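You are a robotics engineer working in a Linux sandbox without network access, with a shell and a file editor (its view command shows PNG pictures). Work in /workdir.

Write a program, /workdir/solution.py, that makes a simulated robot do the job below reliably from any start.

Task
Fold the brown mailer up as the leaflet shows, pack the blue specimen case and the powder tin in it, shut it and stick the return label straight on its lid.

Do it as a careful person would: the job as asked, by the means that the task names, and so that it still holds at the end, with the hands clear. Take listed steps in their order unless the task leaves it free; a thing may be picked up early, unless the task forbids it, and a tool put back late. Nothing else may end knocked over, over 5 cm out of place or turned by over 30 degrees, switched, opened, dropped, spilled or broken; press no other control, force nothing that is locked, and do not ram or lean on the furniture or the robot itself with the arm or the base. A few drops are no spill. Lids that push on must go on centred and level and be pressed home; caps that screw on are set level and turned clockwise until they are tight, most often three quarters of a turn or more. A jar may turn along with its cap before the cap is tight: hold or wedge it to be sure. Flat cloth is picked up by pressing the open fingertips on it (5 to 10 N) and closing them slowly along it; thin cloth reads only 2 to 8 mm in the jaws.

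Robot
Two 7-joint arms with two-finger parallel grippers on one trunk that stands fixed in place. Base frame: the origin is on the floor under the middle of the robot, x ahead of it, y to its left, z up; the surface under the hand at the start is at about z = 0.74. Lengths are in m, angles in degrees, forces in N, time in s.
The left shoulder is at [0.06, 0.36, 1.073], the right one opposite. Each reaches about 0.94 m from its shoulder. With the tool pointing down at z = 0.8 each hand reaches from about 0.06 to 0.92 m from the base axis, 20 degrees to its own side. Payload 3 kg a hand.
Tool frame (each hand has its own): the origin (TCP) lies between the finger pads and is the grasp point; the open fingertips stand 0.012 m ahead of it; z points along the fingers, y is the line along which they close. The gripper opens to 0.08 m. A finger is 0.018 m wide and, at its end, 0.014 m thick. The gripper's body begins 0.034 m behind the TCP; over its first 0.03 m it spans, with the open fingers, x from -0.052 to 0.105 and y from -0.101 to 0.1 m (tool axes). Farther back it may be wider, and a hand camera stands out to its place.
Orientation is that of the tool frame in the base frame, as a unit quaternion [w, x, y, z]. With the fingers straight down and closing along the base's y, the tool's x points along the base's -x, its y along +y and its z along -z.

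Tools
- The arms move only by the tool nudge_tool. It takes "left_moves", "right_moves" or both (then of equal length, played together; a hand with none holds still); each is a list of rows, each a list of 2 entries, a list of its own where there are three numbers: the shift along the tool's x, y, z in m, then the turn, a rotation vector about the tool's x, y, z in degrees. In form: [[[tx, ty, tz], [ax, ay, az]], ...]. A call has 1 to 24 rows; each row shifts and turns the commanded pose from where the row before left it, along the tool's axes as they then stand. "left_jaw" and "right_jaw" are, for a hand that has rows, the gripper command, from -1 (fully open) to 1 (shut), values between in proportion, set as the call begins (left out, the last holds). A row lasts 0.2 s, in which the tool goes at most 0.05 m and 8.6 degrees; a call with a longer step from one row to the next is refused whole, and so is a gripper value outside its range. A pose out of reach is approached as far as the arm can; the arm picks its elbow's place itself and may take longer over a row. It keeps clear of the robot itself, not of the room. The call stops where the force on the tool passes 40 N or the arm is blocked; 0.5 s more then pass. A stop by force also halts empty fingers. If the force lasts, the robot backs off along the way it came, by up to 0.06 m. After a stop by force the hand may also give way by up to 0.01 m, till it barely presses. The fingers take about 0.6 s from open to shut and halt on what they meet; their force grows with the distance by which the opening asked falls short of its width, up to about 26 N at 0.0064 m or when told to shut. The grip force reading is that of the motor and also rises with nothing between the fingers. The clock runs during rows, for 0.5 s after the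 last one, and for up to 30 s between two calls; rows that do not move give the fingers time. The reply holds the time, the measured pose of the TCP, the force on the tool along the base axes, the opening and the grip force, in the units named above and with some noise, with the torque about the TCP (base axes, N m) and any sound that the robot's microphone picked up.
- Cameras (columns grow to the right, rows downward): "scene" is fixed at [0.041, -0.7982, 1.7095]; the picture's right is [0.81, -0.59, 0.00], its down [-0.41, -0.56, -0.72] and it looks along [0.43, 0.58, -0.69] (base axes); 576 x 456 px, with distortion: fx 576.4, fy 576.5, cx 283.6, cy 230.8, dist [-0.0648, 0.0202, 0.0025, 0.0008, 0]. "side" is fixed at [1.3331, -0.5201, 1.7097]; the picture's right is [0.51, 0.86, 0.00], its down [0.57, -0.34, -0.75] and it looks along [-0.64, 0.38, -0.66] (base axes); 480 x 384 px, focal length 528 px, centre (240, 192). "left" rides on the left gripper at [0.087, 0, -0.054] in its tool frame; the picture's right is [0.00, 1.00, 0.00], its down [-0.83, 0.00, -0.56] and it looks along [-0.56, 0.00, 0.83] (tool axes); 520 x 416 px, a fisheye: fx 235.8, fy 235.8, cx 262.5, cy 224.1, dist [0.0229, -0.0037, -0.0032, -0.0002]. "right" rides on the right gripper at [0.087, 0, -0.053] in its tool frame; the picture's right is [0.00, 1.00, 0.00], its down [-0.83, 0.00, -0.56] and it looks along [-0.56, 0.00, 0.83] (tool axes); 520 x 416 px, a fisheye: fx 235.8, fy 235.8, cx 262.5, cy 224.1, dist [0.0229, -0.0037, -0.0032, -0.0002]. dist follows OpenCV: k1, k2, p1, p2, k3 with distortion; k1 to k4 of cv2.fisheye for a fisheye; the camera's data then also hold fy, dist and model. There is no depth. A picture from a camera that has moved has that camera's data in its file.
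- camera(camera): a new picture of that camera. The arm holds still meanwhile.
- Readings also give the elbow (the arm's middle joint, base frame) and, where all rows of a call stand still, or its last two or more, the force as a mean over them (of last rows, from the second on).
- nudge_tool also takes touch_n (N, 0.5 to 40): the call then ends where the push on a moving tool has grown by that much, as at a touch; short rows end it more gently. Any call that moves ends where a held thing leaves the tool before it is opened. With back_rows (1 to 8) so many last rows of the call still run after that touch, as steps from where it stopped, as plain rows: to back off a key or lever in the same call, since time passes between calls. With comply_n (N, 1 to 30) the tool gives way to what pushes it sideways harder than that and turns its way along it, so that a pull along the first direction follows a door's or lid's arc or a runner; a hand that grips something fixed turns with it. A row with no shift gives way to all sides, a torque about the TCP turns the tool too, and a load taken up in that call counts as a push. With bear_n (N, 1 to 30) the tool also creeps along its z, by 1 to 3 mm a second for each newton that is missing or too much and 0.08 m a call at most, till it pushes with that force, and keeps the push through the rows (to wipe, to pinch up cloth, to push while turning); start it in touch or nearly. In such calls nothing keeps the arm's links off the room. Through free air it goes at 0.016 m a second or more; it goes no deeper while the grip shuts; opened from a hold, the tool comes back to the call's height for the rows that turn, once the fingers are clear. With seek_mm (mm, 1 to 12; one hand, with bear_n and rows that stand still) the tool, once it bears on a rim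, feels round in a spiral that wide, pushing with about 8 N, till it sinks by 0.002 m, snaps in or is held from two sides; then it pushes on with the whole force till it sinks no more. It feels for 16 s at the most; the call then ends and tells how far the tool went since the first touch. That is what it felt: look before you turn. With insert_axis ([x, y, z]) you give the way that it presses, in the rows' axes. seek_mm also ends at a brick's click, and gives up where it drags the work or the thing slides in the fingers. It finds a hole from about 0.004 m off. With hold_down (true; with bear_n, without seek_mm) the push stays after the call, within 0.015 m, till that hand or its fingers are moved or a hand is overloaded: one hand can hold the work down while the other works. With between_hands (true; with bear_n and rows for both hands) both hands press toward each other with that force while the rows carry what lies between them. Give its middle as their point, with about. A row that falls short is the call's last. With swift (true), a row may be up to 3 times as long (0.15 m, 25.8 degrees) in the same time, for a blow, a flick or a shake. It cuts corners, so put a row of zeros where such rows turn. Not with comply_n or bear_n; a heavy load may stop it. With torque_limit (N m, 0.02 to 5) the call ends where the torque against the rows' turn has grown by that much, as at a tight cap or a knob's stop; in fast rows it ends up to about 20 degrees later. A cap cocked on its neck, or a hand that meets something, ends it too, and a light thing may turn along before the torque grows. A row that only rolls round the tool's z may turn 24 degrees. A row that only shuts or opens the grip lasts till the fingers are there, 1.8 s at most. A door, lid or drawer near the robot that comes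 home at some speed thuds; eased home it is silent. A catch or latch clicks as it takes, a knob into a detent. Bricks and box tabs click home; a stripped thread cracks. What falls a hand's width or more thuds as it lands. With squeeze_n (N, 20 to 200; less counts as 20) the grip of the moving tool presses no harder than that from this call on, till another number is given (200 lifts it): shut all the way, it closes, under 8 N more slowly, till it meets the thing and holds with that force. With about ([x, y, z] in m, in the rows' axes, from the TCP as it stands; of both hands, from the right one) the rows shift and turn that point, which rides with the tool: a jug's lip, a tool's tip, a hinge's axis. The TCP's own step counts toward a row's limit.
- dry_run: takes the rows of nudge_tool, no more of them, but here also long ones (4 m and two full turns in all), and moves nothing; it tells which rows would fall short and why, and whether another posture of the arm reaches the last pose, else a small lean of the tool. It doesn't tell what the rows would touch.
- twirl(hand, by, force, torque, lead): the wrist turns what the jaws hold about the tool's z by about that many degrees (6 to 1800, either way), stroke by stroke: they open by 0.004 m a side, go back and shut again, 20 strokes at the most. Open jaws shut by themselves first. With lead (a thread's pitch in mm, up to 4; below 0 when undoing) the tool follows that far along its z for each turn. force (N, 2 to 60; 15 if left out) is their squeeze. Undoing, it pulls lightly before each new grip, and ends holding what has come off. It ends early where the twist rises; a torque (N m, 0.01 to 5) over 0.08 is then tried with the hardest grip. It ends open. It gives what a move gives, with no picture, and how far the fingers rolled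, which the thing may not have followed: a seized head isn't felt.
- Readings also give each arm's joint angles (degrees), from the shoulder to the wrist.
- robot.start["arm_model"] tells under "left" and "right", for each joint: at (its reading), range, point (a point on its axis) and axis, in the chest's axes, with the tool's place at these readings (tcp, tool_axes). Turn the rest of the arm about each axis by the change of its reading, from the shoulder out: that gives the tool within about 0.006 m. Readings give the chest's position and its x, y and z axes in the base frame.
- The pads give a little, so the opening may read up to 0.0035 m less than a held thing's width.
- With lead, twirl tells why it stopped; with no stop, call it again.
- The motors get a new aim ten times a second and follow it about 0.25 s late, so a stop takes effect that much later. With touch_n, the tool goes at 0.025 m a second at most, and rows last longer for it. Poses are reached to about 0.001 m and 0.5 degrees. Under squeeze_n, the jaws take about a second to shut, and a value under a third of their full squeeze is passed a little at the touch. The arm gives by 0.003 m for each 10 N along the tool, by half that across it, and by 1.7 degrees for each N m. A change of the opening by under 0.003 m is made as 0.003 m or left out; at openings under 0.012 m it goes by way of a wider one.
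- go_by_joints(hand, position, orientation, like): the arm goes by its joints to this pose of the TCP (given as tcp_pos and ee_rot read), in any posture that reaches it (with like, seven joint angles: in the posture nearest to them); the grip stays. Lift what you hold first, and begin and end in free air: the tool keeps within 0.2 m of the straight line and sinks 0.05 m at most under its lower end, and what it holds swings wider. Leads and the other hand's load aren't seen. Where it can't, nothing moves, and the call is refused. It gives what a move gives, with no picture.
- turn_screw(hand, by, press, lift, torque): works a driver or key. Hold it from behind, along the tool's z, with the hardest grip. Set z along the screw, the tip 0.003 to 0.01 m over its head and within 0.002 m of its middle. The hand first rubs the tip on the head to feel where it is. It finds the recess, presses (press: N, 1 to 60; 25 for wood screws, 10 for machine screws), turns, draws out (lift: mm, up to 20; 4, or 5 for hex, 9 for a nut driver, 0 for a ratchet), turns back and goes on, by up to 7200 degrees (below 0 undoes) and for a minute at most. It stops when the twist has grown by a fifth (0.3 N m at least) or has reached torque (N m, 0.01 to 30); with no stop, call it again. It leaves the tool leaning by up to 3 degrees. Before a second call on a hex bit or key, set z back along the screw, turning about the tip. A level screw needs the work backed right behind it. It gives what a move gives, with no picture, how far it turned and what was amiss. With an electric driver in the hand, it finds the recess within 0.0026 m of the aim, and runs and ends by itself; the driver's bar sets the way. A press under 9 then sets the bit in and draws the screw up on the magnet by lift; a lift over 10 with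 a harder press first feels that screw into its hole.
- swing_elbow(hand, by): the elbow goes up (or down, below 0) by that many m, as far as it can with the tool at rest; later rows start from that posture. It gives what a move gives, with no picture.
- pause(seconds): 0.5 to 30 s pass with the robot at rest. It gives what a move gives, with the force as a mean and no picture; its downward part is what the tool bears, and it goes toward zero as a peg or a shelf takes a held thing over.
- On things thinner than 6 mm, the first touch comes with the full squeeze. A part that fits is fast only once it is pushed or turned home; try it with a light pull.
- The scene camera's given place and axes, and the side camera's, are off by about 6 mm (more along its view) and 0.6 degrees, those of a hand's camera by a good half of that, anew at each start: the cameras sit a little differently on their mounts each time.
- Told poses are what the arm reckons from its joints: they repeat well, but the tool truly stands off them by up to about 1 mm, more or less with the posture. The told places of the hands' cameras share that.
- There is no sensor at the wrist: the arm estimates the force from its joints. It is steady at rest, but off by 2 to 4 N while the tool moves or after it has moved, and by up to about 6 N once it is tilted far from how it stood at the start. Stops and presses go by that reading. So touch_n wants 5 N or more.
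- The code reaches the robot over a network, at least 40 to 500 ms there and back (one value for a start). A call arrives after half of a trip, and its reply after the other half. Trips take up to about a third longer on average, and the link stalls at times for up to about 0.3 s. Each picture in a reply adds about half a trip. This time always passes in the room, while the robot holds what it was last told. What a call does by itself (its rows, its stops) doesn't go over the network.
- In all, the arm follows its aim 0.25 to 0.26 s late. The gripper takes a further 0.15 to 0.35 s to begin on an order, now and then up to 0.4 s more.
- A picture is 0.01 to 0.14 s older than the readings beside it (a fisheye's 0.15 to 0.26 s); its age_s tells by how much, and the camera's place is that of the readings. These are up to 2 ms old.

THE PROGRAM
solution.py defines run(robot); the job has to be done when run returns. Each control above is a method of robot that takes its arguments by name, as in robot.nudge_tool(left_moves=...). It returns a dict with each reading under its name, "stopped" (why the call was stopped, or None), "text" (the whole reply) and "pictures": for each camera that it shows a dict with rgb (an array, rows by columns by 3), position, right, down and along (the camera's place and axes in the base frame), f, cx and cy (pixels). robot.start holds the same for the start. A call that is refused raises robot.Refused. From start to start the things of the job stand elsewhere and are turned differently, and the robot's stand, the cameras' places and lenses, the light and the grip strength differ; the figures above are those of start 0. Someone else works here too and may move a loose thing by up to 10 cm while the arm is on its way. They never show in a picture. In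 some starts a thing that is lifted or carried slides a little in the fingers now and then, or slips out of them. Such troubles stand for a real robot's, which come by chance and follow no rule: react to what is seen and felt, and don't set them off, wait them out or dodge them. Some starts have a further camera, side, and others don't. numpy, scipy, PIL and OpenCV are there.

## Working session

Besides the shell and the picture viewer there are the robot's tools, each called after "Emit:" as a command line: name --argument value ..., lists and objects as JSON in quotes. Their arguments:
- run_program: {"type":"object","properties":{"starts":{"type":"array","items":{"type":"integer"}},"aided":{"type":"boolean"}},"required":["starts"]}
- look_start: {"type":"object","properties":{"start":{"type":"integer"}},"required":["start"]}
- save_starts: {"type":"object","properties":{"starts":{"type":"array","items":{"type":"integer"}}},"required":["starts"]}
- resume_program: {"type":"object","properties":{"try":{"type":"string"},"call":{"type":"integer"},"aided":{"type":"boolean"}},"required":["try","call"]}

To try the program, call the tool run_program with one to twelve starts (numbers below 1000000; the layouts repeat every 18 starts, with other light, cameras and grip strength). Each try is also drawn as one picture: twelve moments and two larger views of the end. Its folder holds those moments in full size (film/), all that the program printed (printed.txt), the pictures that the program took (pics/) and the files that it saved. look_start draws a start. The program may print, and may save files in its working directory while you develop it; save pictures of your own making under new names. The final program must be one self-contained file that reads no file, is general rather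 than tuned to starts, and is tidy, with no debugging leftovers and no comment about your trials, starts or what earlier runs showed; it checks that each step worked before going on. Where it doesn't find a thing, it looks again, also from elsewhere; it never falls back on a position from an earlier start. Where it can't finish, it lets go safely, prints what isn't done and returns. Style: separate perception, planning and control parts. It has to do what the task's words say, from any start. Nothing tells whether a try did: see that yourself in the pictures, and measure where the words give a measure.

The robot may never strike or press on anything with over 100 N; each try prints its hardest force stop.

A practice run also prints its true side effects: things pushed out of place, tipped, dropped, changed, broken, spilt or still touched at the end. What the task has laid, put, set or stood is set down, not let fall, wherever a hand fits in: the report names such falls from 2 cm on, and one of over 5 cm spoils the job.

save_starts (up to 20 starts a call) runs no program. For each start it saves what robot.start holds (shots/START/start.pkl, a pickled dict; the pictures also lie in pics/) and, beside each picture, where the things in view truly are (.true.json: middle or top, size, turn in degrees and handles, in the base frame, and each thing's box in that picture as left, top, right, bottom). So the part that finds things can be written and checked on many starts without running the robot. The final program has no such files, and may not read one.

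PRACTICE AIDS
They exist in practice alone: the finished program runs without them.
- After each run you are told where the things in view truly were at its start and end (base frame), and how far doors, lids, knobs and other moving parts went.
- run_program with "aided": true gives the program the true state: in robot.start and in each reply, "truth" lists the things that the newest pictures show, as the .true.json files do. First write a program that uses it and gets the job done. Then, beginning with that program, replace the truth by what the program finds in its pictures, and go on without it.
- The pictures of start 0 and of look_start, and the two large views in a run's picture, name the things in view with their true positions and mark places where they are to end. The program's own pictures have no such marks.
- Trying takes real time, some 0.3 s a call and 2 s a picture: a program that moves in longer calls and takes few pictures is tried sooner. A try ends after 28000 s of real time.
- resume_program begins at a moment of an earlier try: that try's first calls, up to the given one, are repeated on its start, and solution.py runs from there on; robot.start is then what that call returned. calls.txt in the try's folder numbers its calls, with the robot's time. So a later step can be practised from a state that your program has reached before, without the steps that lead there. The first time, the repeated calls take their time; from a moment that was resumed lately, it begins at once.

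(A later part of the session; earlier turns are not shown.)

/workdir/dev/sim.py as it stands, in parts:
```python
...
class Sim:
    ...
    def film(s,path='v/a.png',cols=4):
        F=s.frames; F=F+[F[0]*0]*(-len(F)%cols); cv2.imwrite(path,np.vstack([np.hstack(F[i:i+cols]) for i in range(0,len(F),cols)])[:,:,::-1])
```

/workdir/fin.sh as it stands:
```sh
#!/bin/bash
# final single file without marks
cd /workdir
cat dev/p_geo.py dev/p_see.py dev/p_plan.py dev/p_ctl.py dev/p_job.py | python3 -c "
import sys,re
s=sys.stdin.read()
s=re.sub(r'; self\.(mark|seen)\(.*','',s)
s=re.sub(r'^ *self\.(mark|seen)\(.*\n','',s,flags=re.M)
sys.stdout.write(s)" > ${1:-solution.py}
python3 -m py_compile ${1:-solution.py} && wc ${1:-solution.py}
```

Emit:
run_program --starts '[300,303,317,309,301,302]'

```text
start 300: the program ran to its end; ended at 911 s after 523 calls; force stops 0; side effects: none; picture: runs/067_start300/film.png
truly, at the start (base frame, m): brown mailer middle [0.544, -0.036, 0.741], turned -106.0 degrees; blue specimen case middle [0.473, 0.268, 0.749], turned -117.0 degrees; brown mailer inside top [0.548, -0.037, 0.743], turned -106.0 degrees; powder tin middle [0.636, 0.225, 0.749], turned -101.0 degrees; return label middle [0.549, -0.371, 0.816], turned -75.0 degrees; brown mailer left inner wall middle [0.595, 0.146, 0.741], turned to -0.0 degrees (shut 90.0, open 0.0); label feeder middle [0.591, -0.36, 0.777], turned -75.0 degrees; brown mailer left wall top middle [0.586, 0.113, 0.741], turned to -0.0 degrees (shut 90.0, open 0.0); brown mailer left outer wall middle [0.576, 0.079, 0.741], turned to -0.0 degrees (shut 90.0, open 0.0); brown mailer left back ear middle [0.651, 0.045, 0.741], turned to 0.0 degrees (shut 90.0, open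 0.0); brown mailer right lid wing middle [0.675, -0.177, 0.741], turned to 0.0 degrees (shut 90.0, open 0.0); brown mailer left front ear middle [0.494, 0.089, 0.741], turned to -0.0 degrees (shut 90.0, open 0.0); brown mailer right back ear middle [0.594, -0.162, 0.741], turned to 0.0 degrees (shut 90.0, open 0.0); brown mailer right inner wall middle [0.493, -0.218, 0.741], turned to -0.0 degrees (shut 90.0, open 0.0); brown mailer right wall top middle [0.502, -0.185, 0.741], turned to -0.0 degrees (shut 90.0, open 0.0); brown mailer left lid wing middle [0.729, 0.016, 0.741], turned to 0.0 degrees (shut 90.0, open 0.0)
truly, at the end (base frame, m): brown mailer middle [0.448, -0.033, 0.741], turned -93.0 degrees; brown mailer inside top [0.452, -0.033, 0.743], turned -93.0 degrees; powder tin middle [0.45, -0.061, 0.752], turned -104.0 degrees; return label middle [0.445, -0.032, 0.804], turned -93.0 degrees; label feeder middle [0.591, -0.36, 0.777], turned -75.0 degrees; brown mailer left wall top middle [0.453, 0.052, 0.804], turned to 94.4 degrees (shut 90.0, open 0.0); brown mailer right wall top middle [0.443, -0.118, 0.804], turned to 90.9 degrees (shut 90.0, open 0.0); brown mailer right back ear middle [0.471, -0.12, 0.771], turned to 89.5 degrees (shut 90.0, open 0.0); brown mailer left back ear middle [0.481, 0.05, 0.771], turned to 89.5 degrees (shut 90.0, open 0.0); brown mailer left outer wall middle [0.453, 0.055, 0.773], turned to 89.6 degrees (shut 90.0, open 0.0); brown mailer right outer wall middle [0.443, -0.121, 0.773], turned to 89.6 degrees (shut 90.0, open 0.0); brown mailer left inner wall middle [0.453, 0.048, 0.773], turned to 84.9 degrees (shut 90.0, open 0.0); brown mailer left lid wing middle [0.454, 0.04, 0.779], turned to 98.6 degrees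 (shut 90.0, open 0.0); brown mailer right inner wall middle [0.443, -0.114, 0.774], turned to 88.5 degrees (shut 90.0, open 0.0); brown mailer right lid wing middle [0.445, -0.105, 0.78], turned to 103.3 degrees (shut 90.0, open 0.0); brown mailer left front ear middle [0.424, 0.054, 0.772], turned to 89.4 degrees (shut 90.0, open 0.0)
truly, parts that move: brown mailer left inner wall turns from 90 (shut) to 0 (open) degrees: -0 at the start, -0 to 109.5 on the way, 84.9 at the end; brown mailer left wall top turns from 90 (shut) to 0 (open) degrees: -0 at the start, -0.5 to 99.5 on the way, 94.4 at the end; brown mailer left outer wall turns from 90 (shut) to 0 (open) degrees: -0 at the start, -2.9 to 90.4 on the way, 89.6 at the end; brown mailer left back ear turns from 90 (shut) to 0 (open) degrees: 0 at the start, -2.3 to 155.8 on the way, 89.5 at the end; brown mailer right lid wing turns from 90 (shut) to 0 (open) degrees: 0 at the start, 0 to 172 on the way, 103.3 at the end; brown mailer left front ear turns from 90 (shut) to 0 (open) degrees: -0 at the start, -2.3 to 145 on the way, 89.4 at the end; brown mailer right back ear turns from 90 (shut) to 0 (open) degrees: 0 at the start, 0 to 156.8 on the way, 89.5 at the end; brown mailer right inner wall turns from 90 (shut) to 0 (open) degrees: -0 at the start, -0 to 109.4 on the way, 88.5 at the end
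The mailer is folded, packed, shut and labelled.

start 303: the program ran to its end; ended at 918 s after 523 calls; force stops 0; side effects: none; picture: runs/067_start303/film.png
truly, at the start (base frame, m): brown mailer middle [0.548, 0.141, 0.741], turned -118.0 degrees; blue specimen case middle [0.47, 0.399, 0.749], turned -75.0 degrees; brown mailer inside top [0.551, 0.139, 0.743], turned -118.0 degrees; powder tin middle [0.641, 0.444, 0.749], turned -81.0 degrees; return label middle [0.564, -0.217, 0.816], turned -101.0 degrees; brown mailer right back ear middle [0.57, 0.007, 0.741], turned to 0.0 degrees (shut 90.0, open 0.0); brown mailer right lid wing middle [0.647, -0.024, 0.741], turned to 0.0 degrees (shut 90.0, open 0.0); brown mailer left front ear middle [0.525, 0.274, 0.741], turned to -0.0 degrees (shut 90.0, open 0.0); brown mailer right wall top middle [0.476, 0.003, 0.741], turned to -0.0 degrees (shut 90.0, open 0.0); brown mailer right outer wall middle [0.492, 0.034, 0.741], turned to -0.0 degrees (shut 90.0, open 0.0); brown mailer right inner wall middle [0.46, -0.027, 0.741], turned to -0.0 degrees (shut 90.0, open 0.0); label feeder middle [0.606, -0.225, 0.777], turned -101.0 degrees; brown mailer back wall middle [0.621, 0.102, 0.741], turned to -0.0 degrees (shut 90.0, open 0.0); brown mailer lid middle [0.693, 0.064, 0.741], turned to -0.0 degrees (shut 90.0, open 0.0); brown mailer front wall middle [0.474, 0.179, 0.741], turned to 0.0 degrees (shut 90.0, open 0.0); brown mailer tuck flap middle [0.762, 0.028, 0.741], turned to -0.0 degrees (shut 90.0, open 0.0)
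truly, at the end (base frame, m): brown mailer middle [0.462, 0.11, 0.741], turned -92.0 degrees; blue specimen case middle [0.47, 0.137, 0.752], turned -2.0 degrees; brown mailer inside top [0.466, 0.11, 0.743], turned -92.0 degrees; powder tin middle [0.463, 0.084, 0.752], turned -83.0 degrees; return label middle [0.46, 0.112, 0.804], turned -93.0 degrees; label feeder middle [0.606, -0.225, 0.777], turned -101.0 degrees; brown mailer left wall top middle [0.465, 0.195, 0.804], turned to 94.5 degrees (shut 90.0, open 0.0); brown mailer right wall top middle [0.458, 0.025, 0.805], turned to 89.8 degrees (shut 90.0, open 0.0); brown mailer left back ear middle [0.493, 0.194, 0.771], turned to 89.5 degrees (shut 90.0, open 0.0); brown mailer right back ear middle [0.486, 0.023, 0.771], turned to 89.5 degrees (shut 90.0, open 0.0); brown mailer left outer wall middle [0.465, 0.198, 0.773], turned to 89.6 degrees (shut 90.0, open 0.0); brown mailer right outer wall middle [0.458, 0.021, 0.773], turned to 89.6 degrees (shut 90.0, open 0.0); brown mailer left inner wall middle [0.465, 0.191, 0.773], turned to 84.9 degrees (shut 90.0, open 0.0); brown mailer left lid wing middle [0.466, 0.183, 0.779], turned to 98.7 degrees (shut 90.0, open 0.0); brown mailer right inner wall middle [0.458, 0.028, 0.774], turned to 89.6 degrees (shut 90.0, open 0.0); brown mailer right lid wing middle [0.46, 0.038, 0.78], turned to 103.2 degrees (shut 90.0, open 0.0)
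truly, parts that move: brown mailer right back ear turns from 90 (shut) to 0 (open) degrees: 0 at the start, 0 to 155.6 on the way, 89.5 at the end; brown mailer right lid wing turns from 90 (shut) to 0 (open) degrees: 0 at the start, 0 to 172 on the way, 103.2 at the end; brown mailer left front ear turns from 90 (shut) to 0 (open) degrees: -0 at the start, -2.6 to 149.6 on the way, 89.4 at the end; brown mailer right wall top turns from 90 (shut) to 0 (open) degrees: -0 at the start, -0 to 93.2 on the way, 89.8 at the end; brown mailer right outer wall turns from 90 (shut) to 0 (open) degrees: -0 at the start, -3.3 to 90.5 on the way, 89.6 at the end; brown mailer right inner wall turns from 90 (shut) to 0 (open) degrees: -0 at the start, -0 to 110.5 on the way, 89.6 at the end; brown mailer back wall turns from 90 (shut) to 0 (open) degrees: -0 at the start, -0 to 129.9 on the way, 91.1 at the end; brown mailer lid turns from 90 (shut) to 0 (open) degrees: -0 at the start, -3.2 to 91.5 on the way, 91.5 at the end
The mailer is folded, packed, shut and labelled.

start 317: the program ran to its end; ended at 948 s after 523 calls; force stops 0; side effects: none; picture: runs/067_start317/film.png
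truly, at the start (base frame, m): brown mailer middle [0.587, -0.006, 0.741], turned -110.0 degrees; blue specimen case middle [0.643, 0.397, 0.749], turned -63.0 degrees; brown mailer inside top [0.591, -0.008, 0.743], turned -110.0 degrees; powder tin middle [0.749, 0.349, 0.749], turned -127.0 degrees; return label middle [0.67, -0.256, 0.816], turned -96.0 degrees; brown mailer right inner wall middle [0.522, -0.184, 0.741], turned to -0.0 degrees (shut 90.0, open 0.0); brown mailer right wall top middle [0.534, -0.152, 0.741], turned to -0.0 degrees (shut 90.0, open 0.0); brown mailer right outer wall middle [0.546, -0.119, 0.741], turned to -0.0 degrees (shut 90.0, open 0.0); brown mailer left front ear middle [0.547, 0.123, 0.741], turned to -0.0 degrees (shut 90.0, open 0.0); brown mailer left inner wall middle [0.651, 0.171, 0.741], turned to -0.0 degrees (shut 90.0, open 0.0); brown mailer left wall top middle [0.64, 0.139, 0.741], turned to -0.0 degrees (shut 90.0, open 0.0); brown mailer right back ear middle [0.627, -0.135, 0.741], turned to 0.0 degrees (shut 90.0, open 0.0); brown mailer right front ear middle [0.473, -0.079, 0.741], turned to -0.0 degrees (shut 90.0, open 0.0); label feeder middle [0.713, -0.261, 0.777], turned -96.0 degrees; brown mailer left outer wall middle [0.628, 0.107, 0.741], turned to -0.0 degrees (shut 90.0, open 0.0); brown mailer right lid wing middle [0.707, -0.156, 0.741], turned to 0.0 degrees (shut 90.0, open 0.0)
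truly, at the end (base frame, m): brown mailer middle [0.527, 0.094, 0.741], turned -91.0 degrees; blue specimen case middle [0.537, 0.121, 0.752], turned -1.0 degrees; brown mailer inside top [0.531, 0.094, 0.743], turned -91.0 degrees; powder tin middle [0.53, 0.067, 0.752], turned -127.0 degrees; return label middle [0.524, 0.094, 0.804], turned -91.0 degrees; label feeder middle [0.713, -0.261, 0.777], turned -96.0 degrees; brown mailer left wall top middle [0.529, 0.179, 0.804], turned to 94.2 degrees (shut 90.0, open 0.0); brown mailer right wall top middle [0.525, 0.009, 0.804], turned to 90.7 degrees (shut 90.0, open 0.0); brown mailer left back ear middle [0.557, 0.178, 0.771], turned to 89.5 degrees (shut 90.0, open 0.0); brown mailer right back ear middle [0.553, 0.008, 0.771], turned to 89.5 degrees (shut 90.0, open 0.0); brown mailer left outer wall middle [0.529, 0.182, 0.773], turned to 89.6 degrees (shut 90.0, open 0.0); brown mailer right outer wall middle [0.525, 0.005, 0.773], turned to 89.6 degrees (shut 90.0, open 0.0); brown mailer left inner wall middle [0.529, 0.175, 0.773], turned to 85.1 degrees (shut 90.0, open 0.0); brown mailer left lid wing middle [0.53, 0.167, 0.779], turned to 98.7 degrees (shut 90.0, open 0.0); brown mailer right inner wall middle [0.525, 0.012, 0.774], turned to 88.6 degrees (shut 90.0, open 0.0); brown mailer right lid wing middle [0.527, 0.022, 0.78], turned to 103.2 degrees (shut 90.0, open 0.0)
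truly, parts that move: brown mailer right inner wall turns from 90 (shut) to 0 (open) degrees: -0 at the start, -0 to 109.3 on the way, 88.6 at the end; brown mailer right wall top turns from 90 (shut) to 0 (open) degrees: -0 at the start, -0 to 99.2 on the way, 90.7 at the end; brown mailer right outer wall turns from 90 (shut) to 0 (open) degrees: -0 at the start, -3.1 to 90.4 on the way, 89.6 at the end; brown mailer left front ear turns from 90 (shut) to 0 (open) degrees: -0 at the start, -0 to 146.9 on the way, 89.4 at the end; brown mailer left inner wall turns from 90 (shut) to 0 (open) degrees: -0 at the start, -0 to 109.4 on the way, 85.1 at the end; brown mailer left wall top turns from 90 (shut) to 0 (open) degrees: -0 at the start, -0.5 to 99.5 on the way, 94.2 at the end; brown mailer right back ear turns from 90 (shut) to 0 (open) degrees: 0 at the start, 0 to 151.8 on the way, 89.5 at the end; brown mailer right front ear turns from 90 (shut) to 0 (open) degrees: -0 at the start, -0 to 149.3 on the way, 89.4 at the end
The mailer is folded, packed, shut and labelled.

start 309: the program ran to its end; ended at 1075 s after 523 calls; force stops 0; side effects: none; picture: runs/067_start309/film.png
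truly, at the start (base frame, m): brown mailer middle [0.525, -0.052, 0.741], turned -110.0 degrees; blue specimen case middle [0.484, 0.3, 0.749], turned -71.0 degrees; brown mailer inside top [0.529, -0.054, 0.743], turned -110.0 degrees; powder tin middle [0.635, 0.352, 0.749], turned -103.0 degrees; return label middle [0.536, -0.319, 0.816], turned -80.0 degrees; label feeder middle [0.578, -0.311, 0.777], turned -80.0 degrees; brown mailer right lid wing middle [0.646, -0.202, 0.741], turned to 0.0 degrees (shut 90.0, open 0.0); brown mailer right back ear middle [0.566, -0.181, 0.741], turned to 0.0 degrees (shut 90.0, open 0.0); brown mailer lid middle [0.68, -0.108, 0.741], turned to -0.0 degrees (shut 90.0, open 0.0); brown mailer back wall middle [0.604, -0.08, 0.741], turned to -0.0 degrees (shut 90.0, open 0.0); brown mailer tuck flap middle [0.753, -0.134, 0.741], turned to -0.0 degrees (shut 90.0, open 0.0); brown mailer right outer wall middle [0.485, -0.165, 0.741], turned to -0.0 degrees (shut 90.0, open 0.0); brown mailer right wall top middle [0.473, -0.198, 0.741], turned to -0.0 degrees (shut 90.0, open 0.0); brown mailer right inner wall middle [0.462, -0.23, 0.741], turned to -0.0 degrees (shut 90.0, open 0.0); brown mailer left lid wing middle [0.714, -0.014, 0.741], turned to 0.0 degrees (shut 90.0, open 0.0); brown mailer left back ear middle [0.639, 0.021, 0.741], turned to 0.0 degrees (shut 90.0, open 0.0)
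truly, at the end (base frame, m): brown mailer middle [0.461, 0.008, 0.741], turned -94.0 degrees; blue specimen case middle [0.469, 0.035, 0.752], turned -4.0 degrees; brown mailer inside top [0.465, 0.008, 0.743], turned -94.0 degrees; powder tin middle [0.463, -0.018, 0.752], turned -106.0 degrees; return label middle [0.459, 0.014, 0.804], turned -94.0 degrees; label feeder middle [0.578, -0.311, 0.777], turned -80.0 degrees; brown mailer left wall top middle [0.467, 0.093, 0.804], turned to 94.2 degrees (shut 90.0, open 0.0); brown mailer right wall top middle [0.455, -0.077, 0.804], turned to 92.5 degrees (shut 90.0, open 0.0); brown mailer left back ear middle [0.495, 0.091, 0.771], turned to 89.5 degrees (shut 90.0, open 0.0); brown mailer right back ear middle [0.483, -0.079, 0.771], turned to 89.5 degrees (shut 90.0, open 0.0); brown mailer left outer wall middle [0.468, 0.097, 0.773], turned to 89.6 degrees (shut 90.0, open 0.0); brown mailer right outer wall middle [0.454, -0.08, 0.773], turned to 89.6 degrees (shut 90.0, open 0.0); brown mailer left inner wall middle [0.467, 0.089, 0.773], turned to 85.1 degrees (shut 90.0, open 0.0); brown mailer left lid wing middle [0.468, 0.081, 0.779], turned to 99.6 degrees (shut 90.0, open 0.0); brown mailer right inner wall middle [0.455, -0.073, 0.774], turned to 86.9 degrees (shut 90.0, open 0.0); brown mailer right lid wing middle [0.457, -0.063, 0.78], turned to 103.3 degrees (shut 90.0, open 0.0)
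truly, parts that move: brown mailer right lid wing turns from 90 (shut) to 0 (open) degrees: 0 at the start, 0 to 172 on the way, 103.3 at the end; brown mailer right back ear turns from 90 (shut) to 0 (open) degrees: 0 at the start, 0 to 155.5 on the way, 89.5 at the end; brown mailer lid turns from 90 (shut) to 0 (open) degrees: -0 at the start, -3.7 to 91.5 on the way, 91.5 at the end; brown mailer back wall turns from 90 (shut) to 0 (open) degrees: -0 at the start, -0 to 139.2 on the way, 91.1 at the end; brown mailer tuck flap turns from 90 (shut) to 0 (open) degrees: -0 at the start, -0 to 124 on the way, 88.1 at the end; brown mailer right outer wall turns from 90 (shut) to 0 (open) degrees: -0 at the start, -3.6 to 90.4 on the way, 89.6 at the end; brown mailer right wall top turns from 90 (shut) to 0 (open) degrees: -0 at the start, -0 to 99.4 on the way, 92.5 at the end; brown mailer right inner wall turns from 90 (shut) to 0 (open) degrees: -0 at the start, -0 to 109.6 on the way, 86.9 at the end
The mailer is folded, packed, shut and labelled.

start 301: the program ran to its end; ended at 1039 s after 533 calls; force stops 0; side effects: none; picture: runs/067_start301/film.png
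truly, at the start (base frame, m): brown mailer middle [0.512, 0.032, 0.741], turned -126.0 degrees; blue specimen case middle [0.537, 0.293, 0.749], turned -109.0 degrees; brown mailer inside top [0.516, 0.03, 0.743], turned -126.0 degrees; powder tin middle [0.631, 0.298, 0.749], turned -65.0 degrees; return label middle [0.569, -0.316, 0.816], turned -90.0 degrees; brown mailer left inner wall middle [0.623, 0.186, 0.741], turned to -0.0 degrees (shut 90.0, open 0.0); brown mailer left wall top middle [0.603, 0.158, 0.741], turned to -0.0 degrees (shut 90.0, open 0.0); brown mailer left front ear middle [0.509, 0.167, 0.741], turned to -0.0 degrees (shut 90.0, open 0.0); label feeder middle [0.612, -0.316, 0.777], turned -90.0 degrees; brown mailer left outer wall middle [0.582, 0.13, 0.741], turned to -0.0 degrees (shut 90.0, open 0.0); brown mailer right lid wing middle [0.587, -0.145, 0.741], turned to 0.0 degrees (shut 90.0, open 0.0); brown mailer right back ear middle [0.516, -0.103, 0.741], turned to 0.0 degrees (shut 90.0, open 0.0); brown mailer left back ear middle [0.641, 0.072, 0.741], turned to 0.0 degrees (shut 90.0, open 0.0); brown mailer lid middle [0.646, -0.064, 0.741], turned to -0.0 degrees (shut 90.0, open 0.0); brown mailer tuck flap middle [0.709, -0.109, 0.741], turned to -0.0 degrees (shut 90.0, open 0.0); brown mailer back wall middle [0.58, -0.016, 0.741], turned to -0.0 degrees (shut 90.0, open 0.0)
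truly, at the end (base frame, m): brown mailer middle [0.456, 0.001, 0.741], turned -92.0 degrees; blue specimen case middle [0.463, 0.031, 0.752], turned -1.0 degrees; brown mailer inside top [0.46, 0.001, 0.743], turned -92.0 degrees; powder tin middle [0.459, -0.026, 0.752], turned -67.0 degrees; return label middle [0.454, 0.003, 0.804], turned -91.0 degrees; label feeder middle [0.612, -0.316, 0.777], turned -90.0 degrees; brown mailer left wall top middle [0.458, 0.086, 0.804], turned to 94.2 degrees (shut 90.0, open 0.0); brown mailer right wall top middle [0.453, -0.084, 0.805], turned to 90.0 degrees (shut 90.0, open 0.0); brown mailer left back ear middle [0.487, 0.085, 0.771], turned to 89.5 degrees (shut 90.0, open 0.0); brown mailer right back ear middle [0.482, -0.085, 0.771], turned to 89.5 degrees (shut 90.0, open 0.0); brown mailer left outer wall middle [0.459, 0.089, 0.773], turned to 89.6 degrees (shut 90.0, open 0.0); brown mailer right outer wall middle [0.453, -0.088, 0.773], turned to 89.6 degrees (shut 90.0, open 0.0); brown mailer left inner wall middle [0.458, 0.082, 0.773], turned to 85.2 degrees (shut 90.0, open 0.0); brown mailer left lid wing middle [0.46, 0.074, 0.779], turned to 99.2 degrees (shut 90.0, open 0.0); brown mailer right inner wall middle [0.454, -0.08, 0.774], turned to 89.3 degrees (shut 90.0, open 0.0); brown mailer right lid wing middle [0.455, -0.071, 0.78], turned to 103.3 degrees (shut 90.0, open 0.0)
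truly, parts that move: brown mailer left inner wall turns from 90 (shut) to 0 (open) degrees: -0 at the start, -0 to 110.1 on the way, 85.2 at the end; brown mailer left wall top turns from 90 (shut) to 0 (open) degrees: -0 at the start, -0.5 to 99.5 on the way, 94.2 at the end; brown mailer left front ear turns from 90 (shut) to 0 (open) degrees: -0 at the start, -3.5 to 150.4 on the way, 89.4 at the end; brown mailer left outer wall turns from 90 (shut) to 0 (open) degrees: -0 at the start, -2.9 to 90.4 on the way, 89.6 at the end; brown mailer right lid wing turns from 90 (shut) to 0 (open) degrees: 0 at the start, 0 to 172 on the way, 103.3 at the end; brown mailer right back ear turns from 90 (shut) to 0 (open) degrees: 0 at the start, 0 to 156.9 on the way, 89.5 at the end; brown mailer left back ear turns from 90 (shut) to 0 (open) degrees: 0 at the start, -2.6 to 157.3 on the way, 89.5 at the end; brown mailer lid turns from 90 (shut) to 0 (open) degrees: -0 at the start, -2.8 to 91.5 on the way, 91.5 at the end
The mailer is folded, packed, shut and labelled.

start 302: the program ran to its end; ended at 871 s after 522 calls; force stops 0; side effects: none; picture: runs/067_start302/film.png
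truly, at the start (base frame, m): brown mailer middle [0.495, -0.035, 0.741], turned -95.0 degrees; blue specimen case middle [0.518, 0.273, 0.749], turned -87.0 degrees; brown mailer inside top [0.499, -0.036, 0.743], turned -95.0 degrees; powder tin middle [0.621, 0.27, 0.749], turned -93.0 degrees; return label middle [0.547, -0.391, 0.816], turned -85.0 degrees; brown mailer right outer wall middle [0.484, -0.155, 0.741], turned to -0.0 degrees (shut 90.0, open 0.0); brown mailer right wall top middle [0.48, -0.19, 0.741], turned to -0.0 degrees (shut 90.0, open 0.0); brown mailer right inner wall middle [0.477, -0.223, 0.741], turned to -0.0 degrees (shut 90.0, open 0.0); brown mailer right back ear middle [0.566, -0.15, 0.741], turned to 0.0 degrees (shut 90.0, open 0.0); brown mailer left inner wall middle [0.512, 0.153, 0.741], turned to -0.0 degrees (shut 90.0, open 0.0); brown mailer right front ear middle [0.404, -0.135, 0.741], turned to -0.0 degrees (shut 90.0, open 0.0); brown mailer left wall top middle [0.509, 0.119, 0.741], turned to -0.0 degrees (shut 90.0, open 0.0); brown mailer left outer wall middle [0.506, 0.084, 0.741], turned to -0.0 degrees (shut 90.0, open 0.0); brown mailer left back ear middle [0.586, 0.064, 0.741], turned to 0.0 degrees (shut 90.0, open 0.0); brown mailer back wall middle [0.577, -0.043, 0.741], turned to -0.0 degrees (shut 90.0, open 0.0); brown mailer front wall middle [0.412, -0.028, 0.741], turned to 0.0 degrees (shut 90.0, open 0.0)
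truly, at the end (base frame, m): brown mailer middle [0.457, -0.04, 0.741], turned -93.0 degrees; blue specimen case middle [0.467, -0.013, 0.752], turned -2.0 degrees; brown mailer inside top [0.461, -0.041, 0.743], turned -93.0 degrees; powder tin middle [0.46, -0.065, 0.752], turned -95.0 degrees; return label middle [0.458, -0.039, 0.804], turned -94.0 degrees; label feeder middle [0.59, -0.387, 0.777], turned -85.0 degrees; brown mailer left wall top middle [0.462, 0.045, 0.804], turned to 93.5 degrees (shut 90.0, open 0.0); brown mailer right wall top middle [0.453, -0.125, 0.804], turned to 90.7 degrees (shut 90.0, open 0.0); brown mailer right back ear middle [0.481, -0.127, 0.771], turned to 89.5 degrees (shut 90.0, open 0.0); brown mailer left back ear middle [0.49, 0.043, 0.771], turned to 89.5 degrees (shut 90.0, open 0.0); brown mailer left outer wall middle [0.462, 0.048, 0.773], turned to 89.6 degrees (shut 90.0, open 0.0); brown mailer right outer wall middle [0.452, -0.129, 0.773], turned to 89.6 degrees (shut 90.0, open 0.0); brown mailer left inner wall middle [0.462, 0.041, 0.773], turned to 85.9 degrees (shut 90.0, open 0.0); brown mailer left lid wing middle [0.463, 0.033, 0.779], turned to 98.5 degrees (shut 90.0, open 0.0); brown mailer right inner wall middle [0.453, -0.122, 0.774], turned to 88.6 degrees (shut 90.0, open 0.0); brown mailer right lid wing middle [0.455, -0.112, 0.78], turned to 103.3 degrees (shut 90.0, open 0.0)
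truly, parts that move: brown mailer right outer wall turns from 90 (shut) to 0 (open) degrees: -0 at the start, -3.4 to 90.8 on the way, 89.6 at the end; brown mailer right wall top turns from 90 (shut) to 0 (open) degrees: -0 at the start, -0 to 99.3 on the way, 90.7 at the end; brown mailer right inner wall turns from 90 (shut) to 0 (open) degrees: -0 at the start, -0 to 108.8 on the way, 88.6 at the end; brown mailer right back ear turns from 90 (shut) to 0 (open) degrees: 0 at the start, 0 to 157 on the way, 89.5 at the end; brown mailer left inner wall turns from 90 (shut) to 0 (open) degrees: -0 at the start, -0 to 109.7 on the way, 85.9 at the end; brown mailer right front ear turns from 90 (shut) to 0 (open) degrees: -0 at the start, -2 to 152.2 on the way, 89.4 at the end; brown mailer left wall top turns from 90 (shut) to 0 (open) degrees: -0 at the start, -0.4 to 99.4 on the way, 93.5 at the end; brown mailer left outer wall turns from 90 (shut) to 0 (open) degrees: -0 at the start, -2.9 to 90.4 on the way, 89.6 at the end
The mailer is folded, packed, shut and labelled.
```

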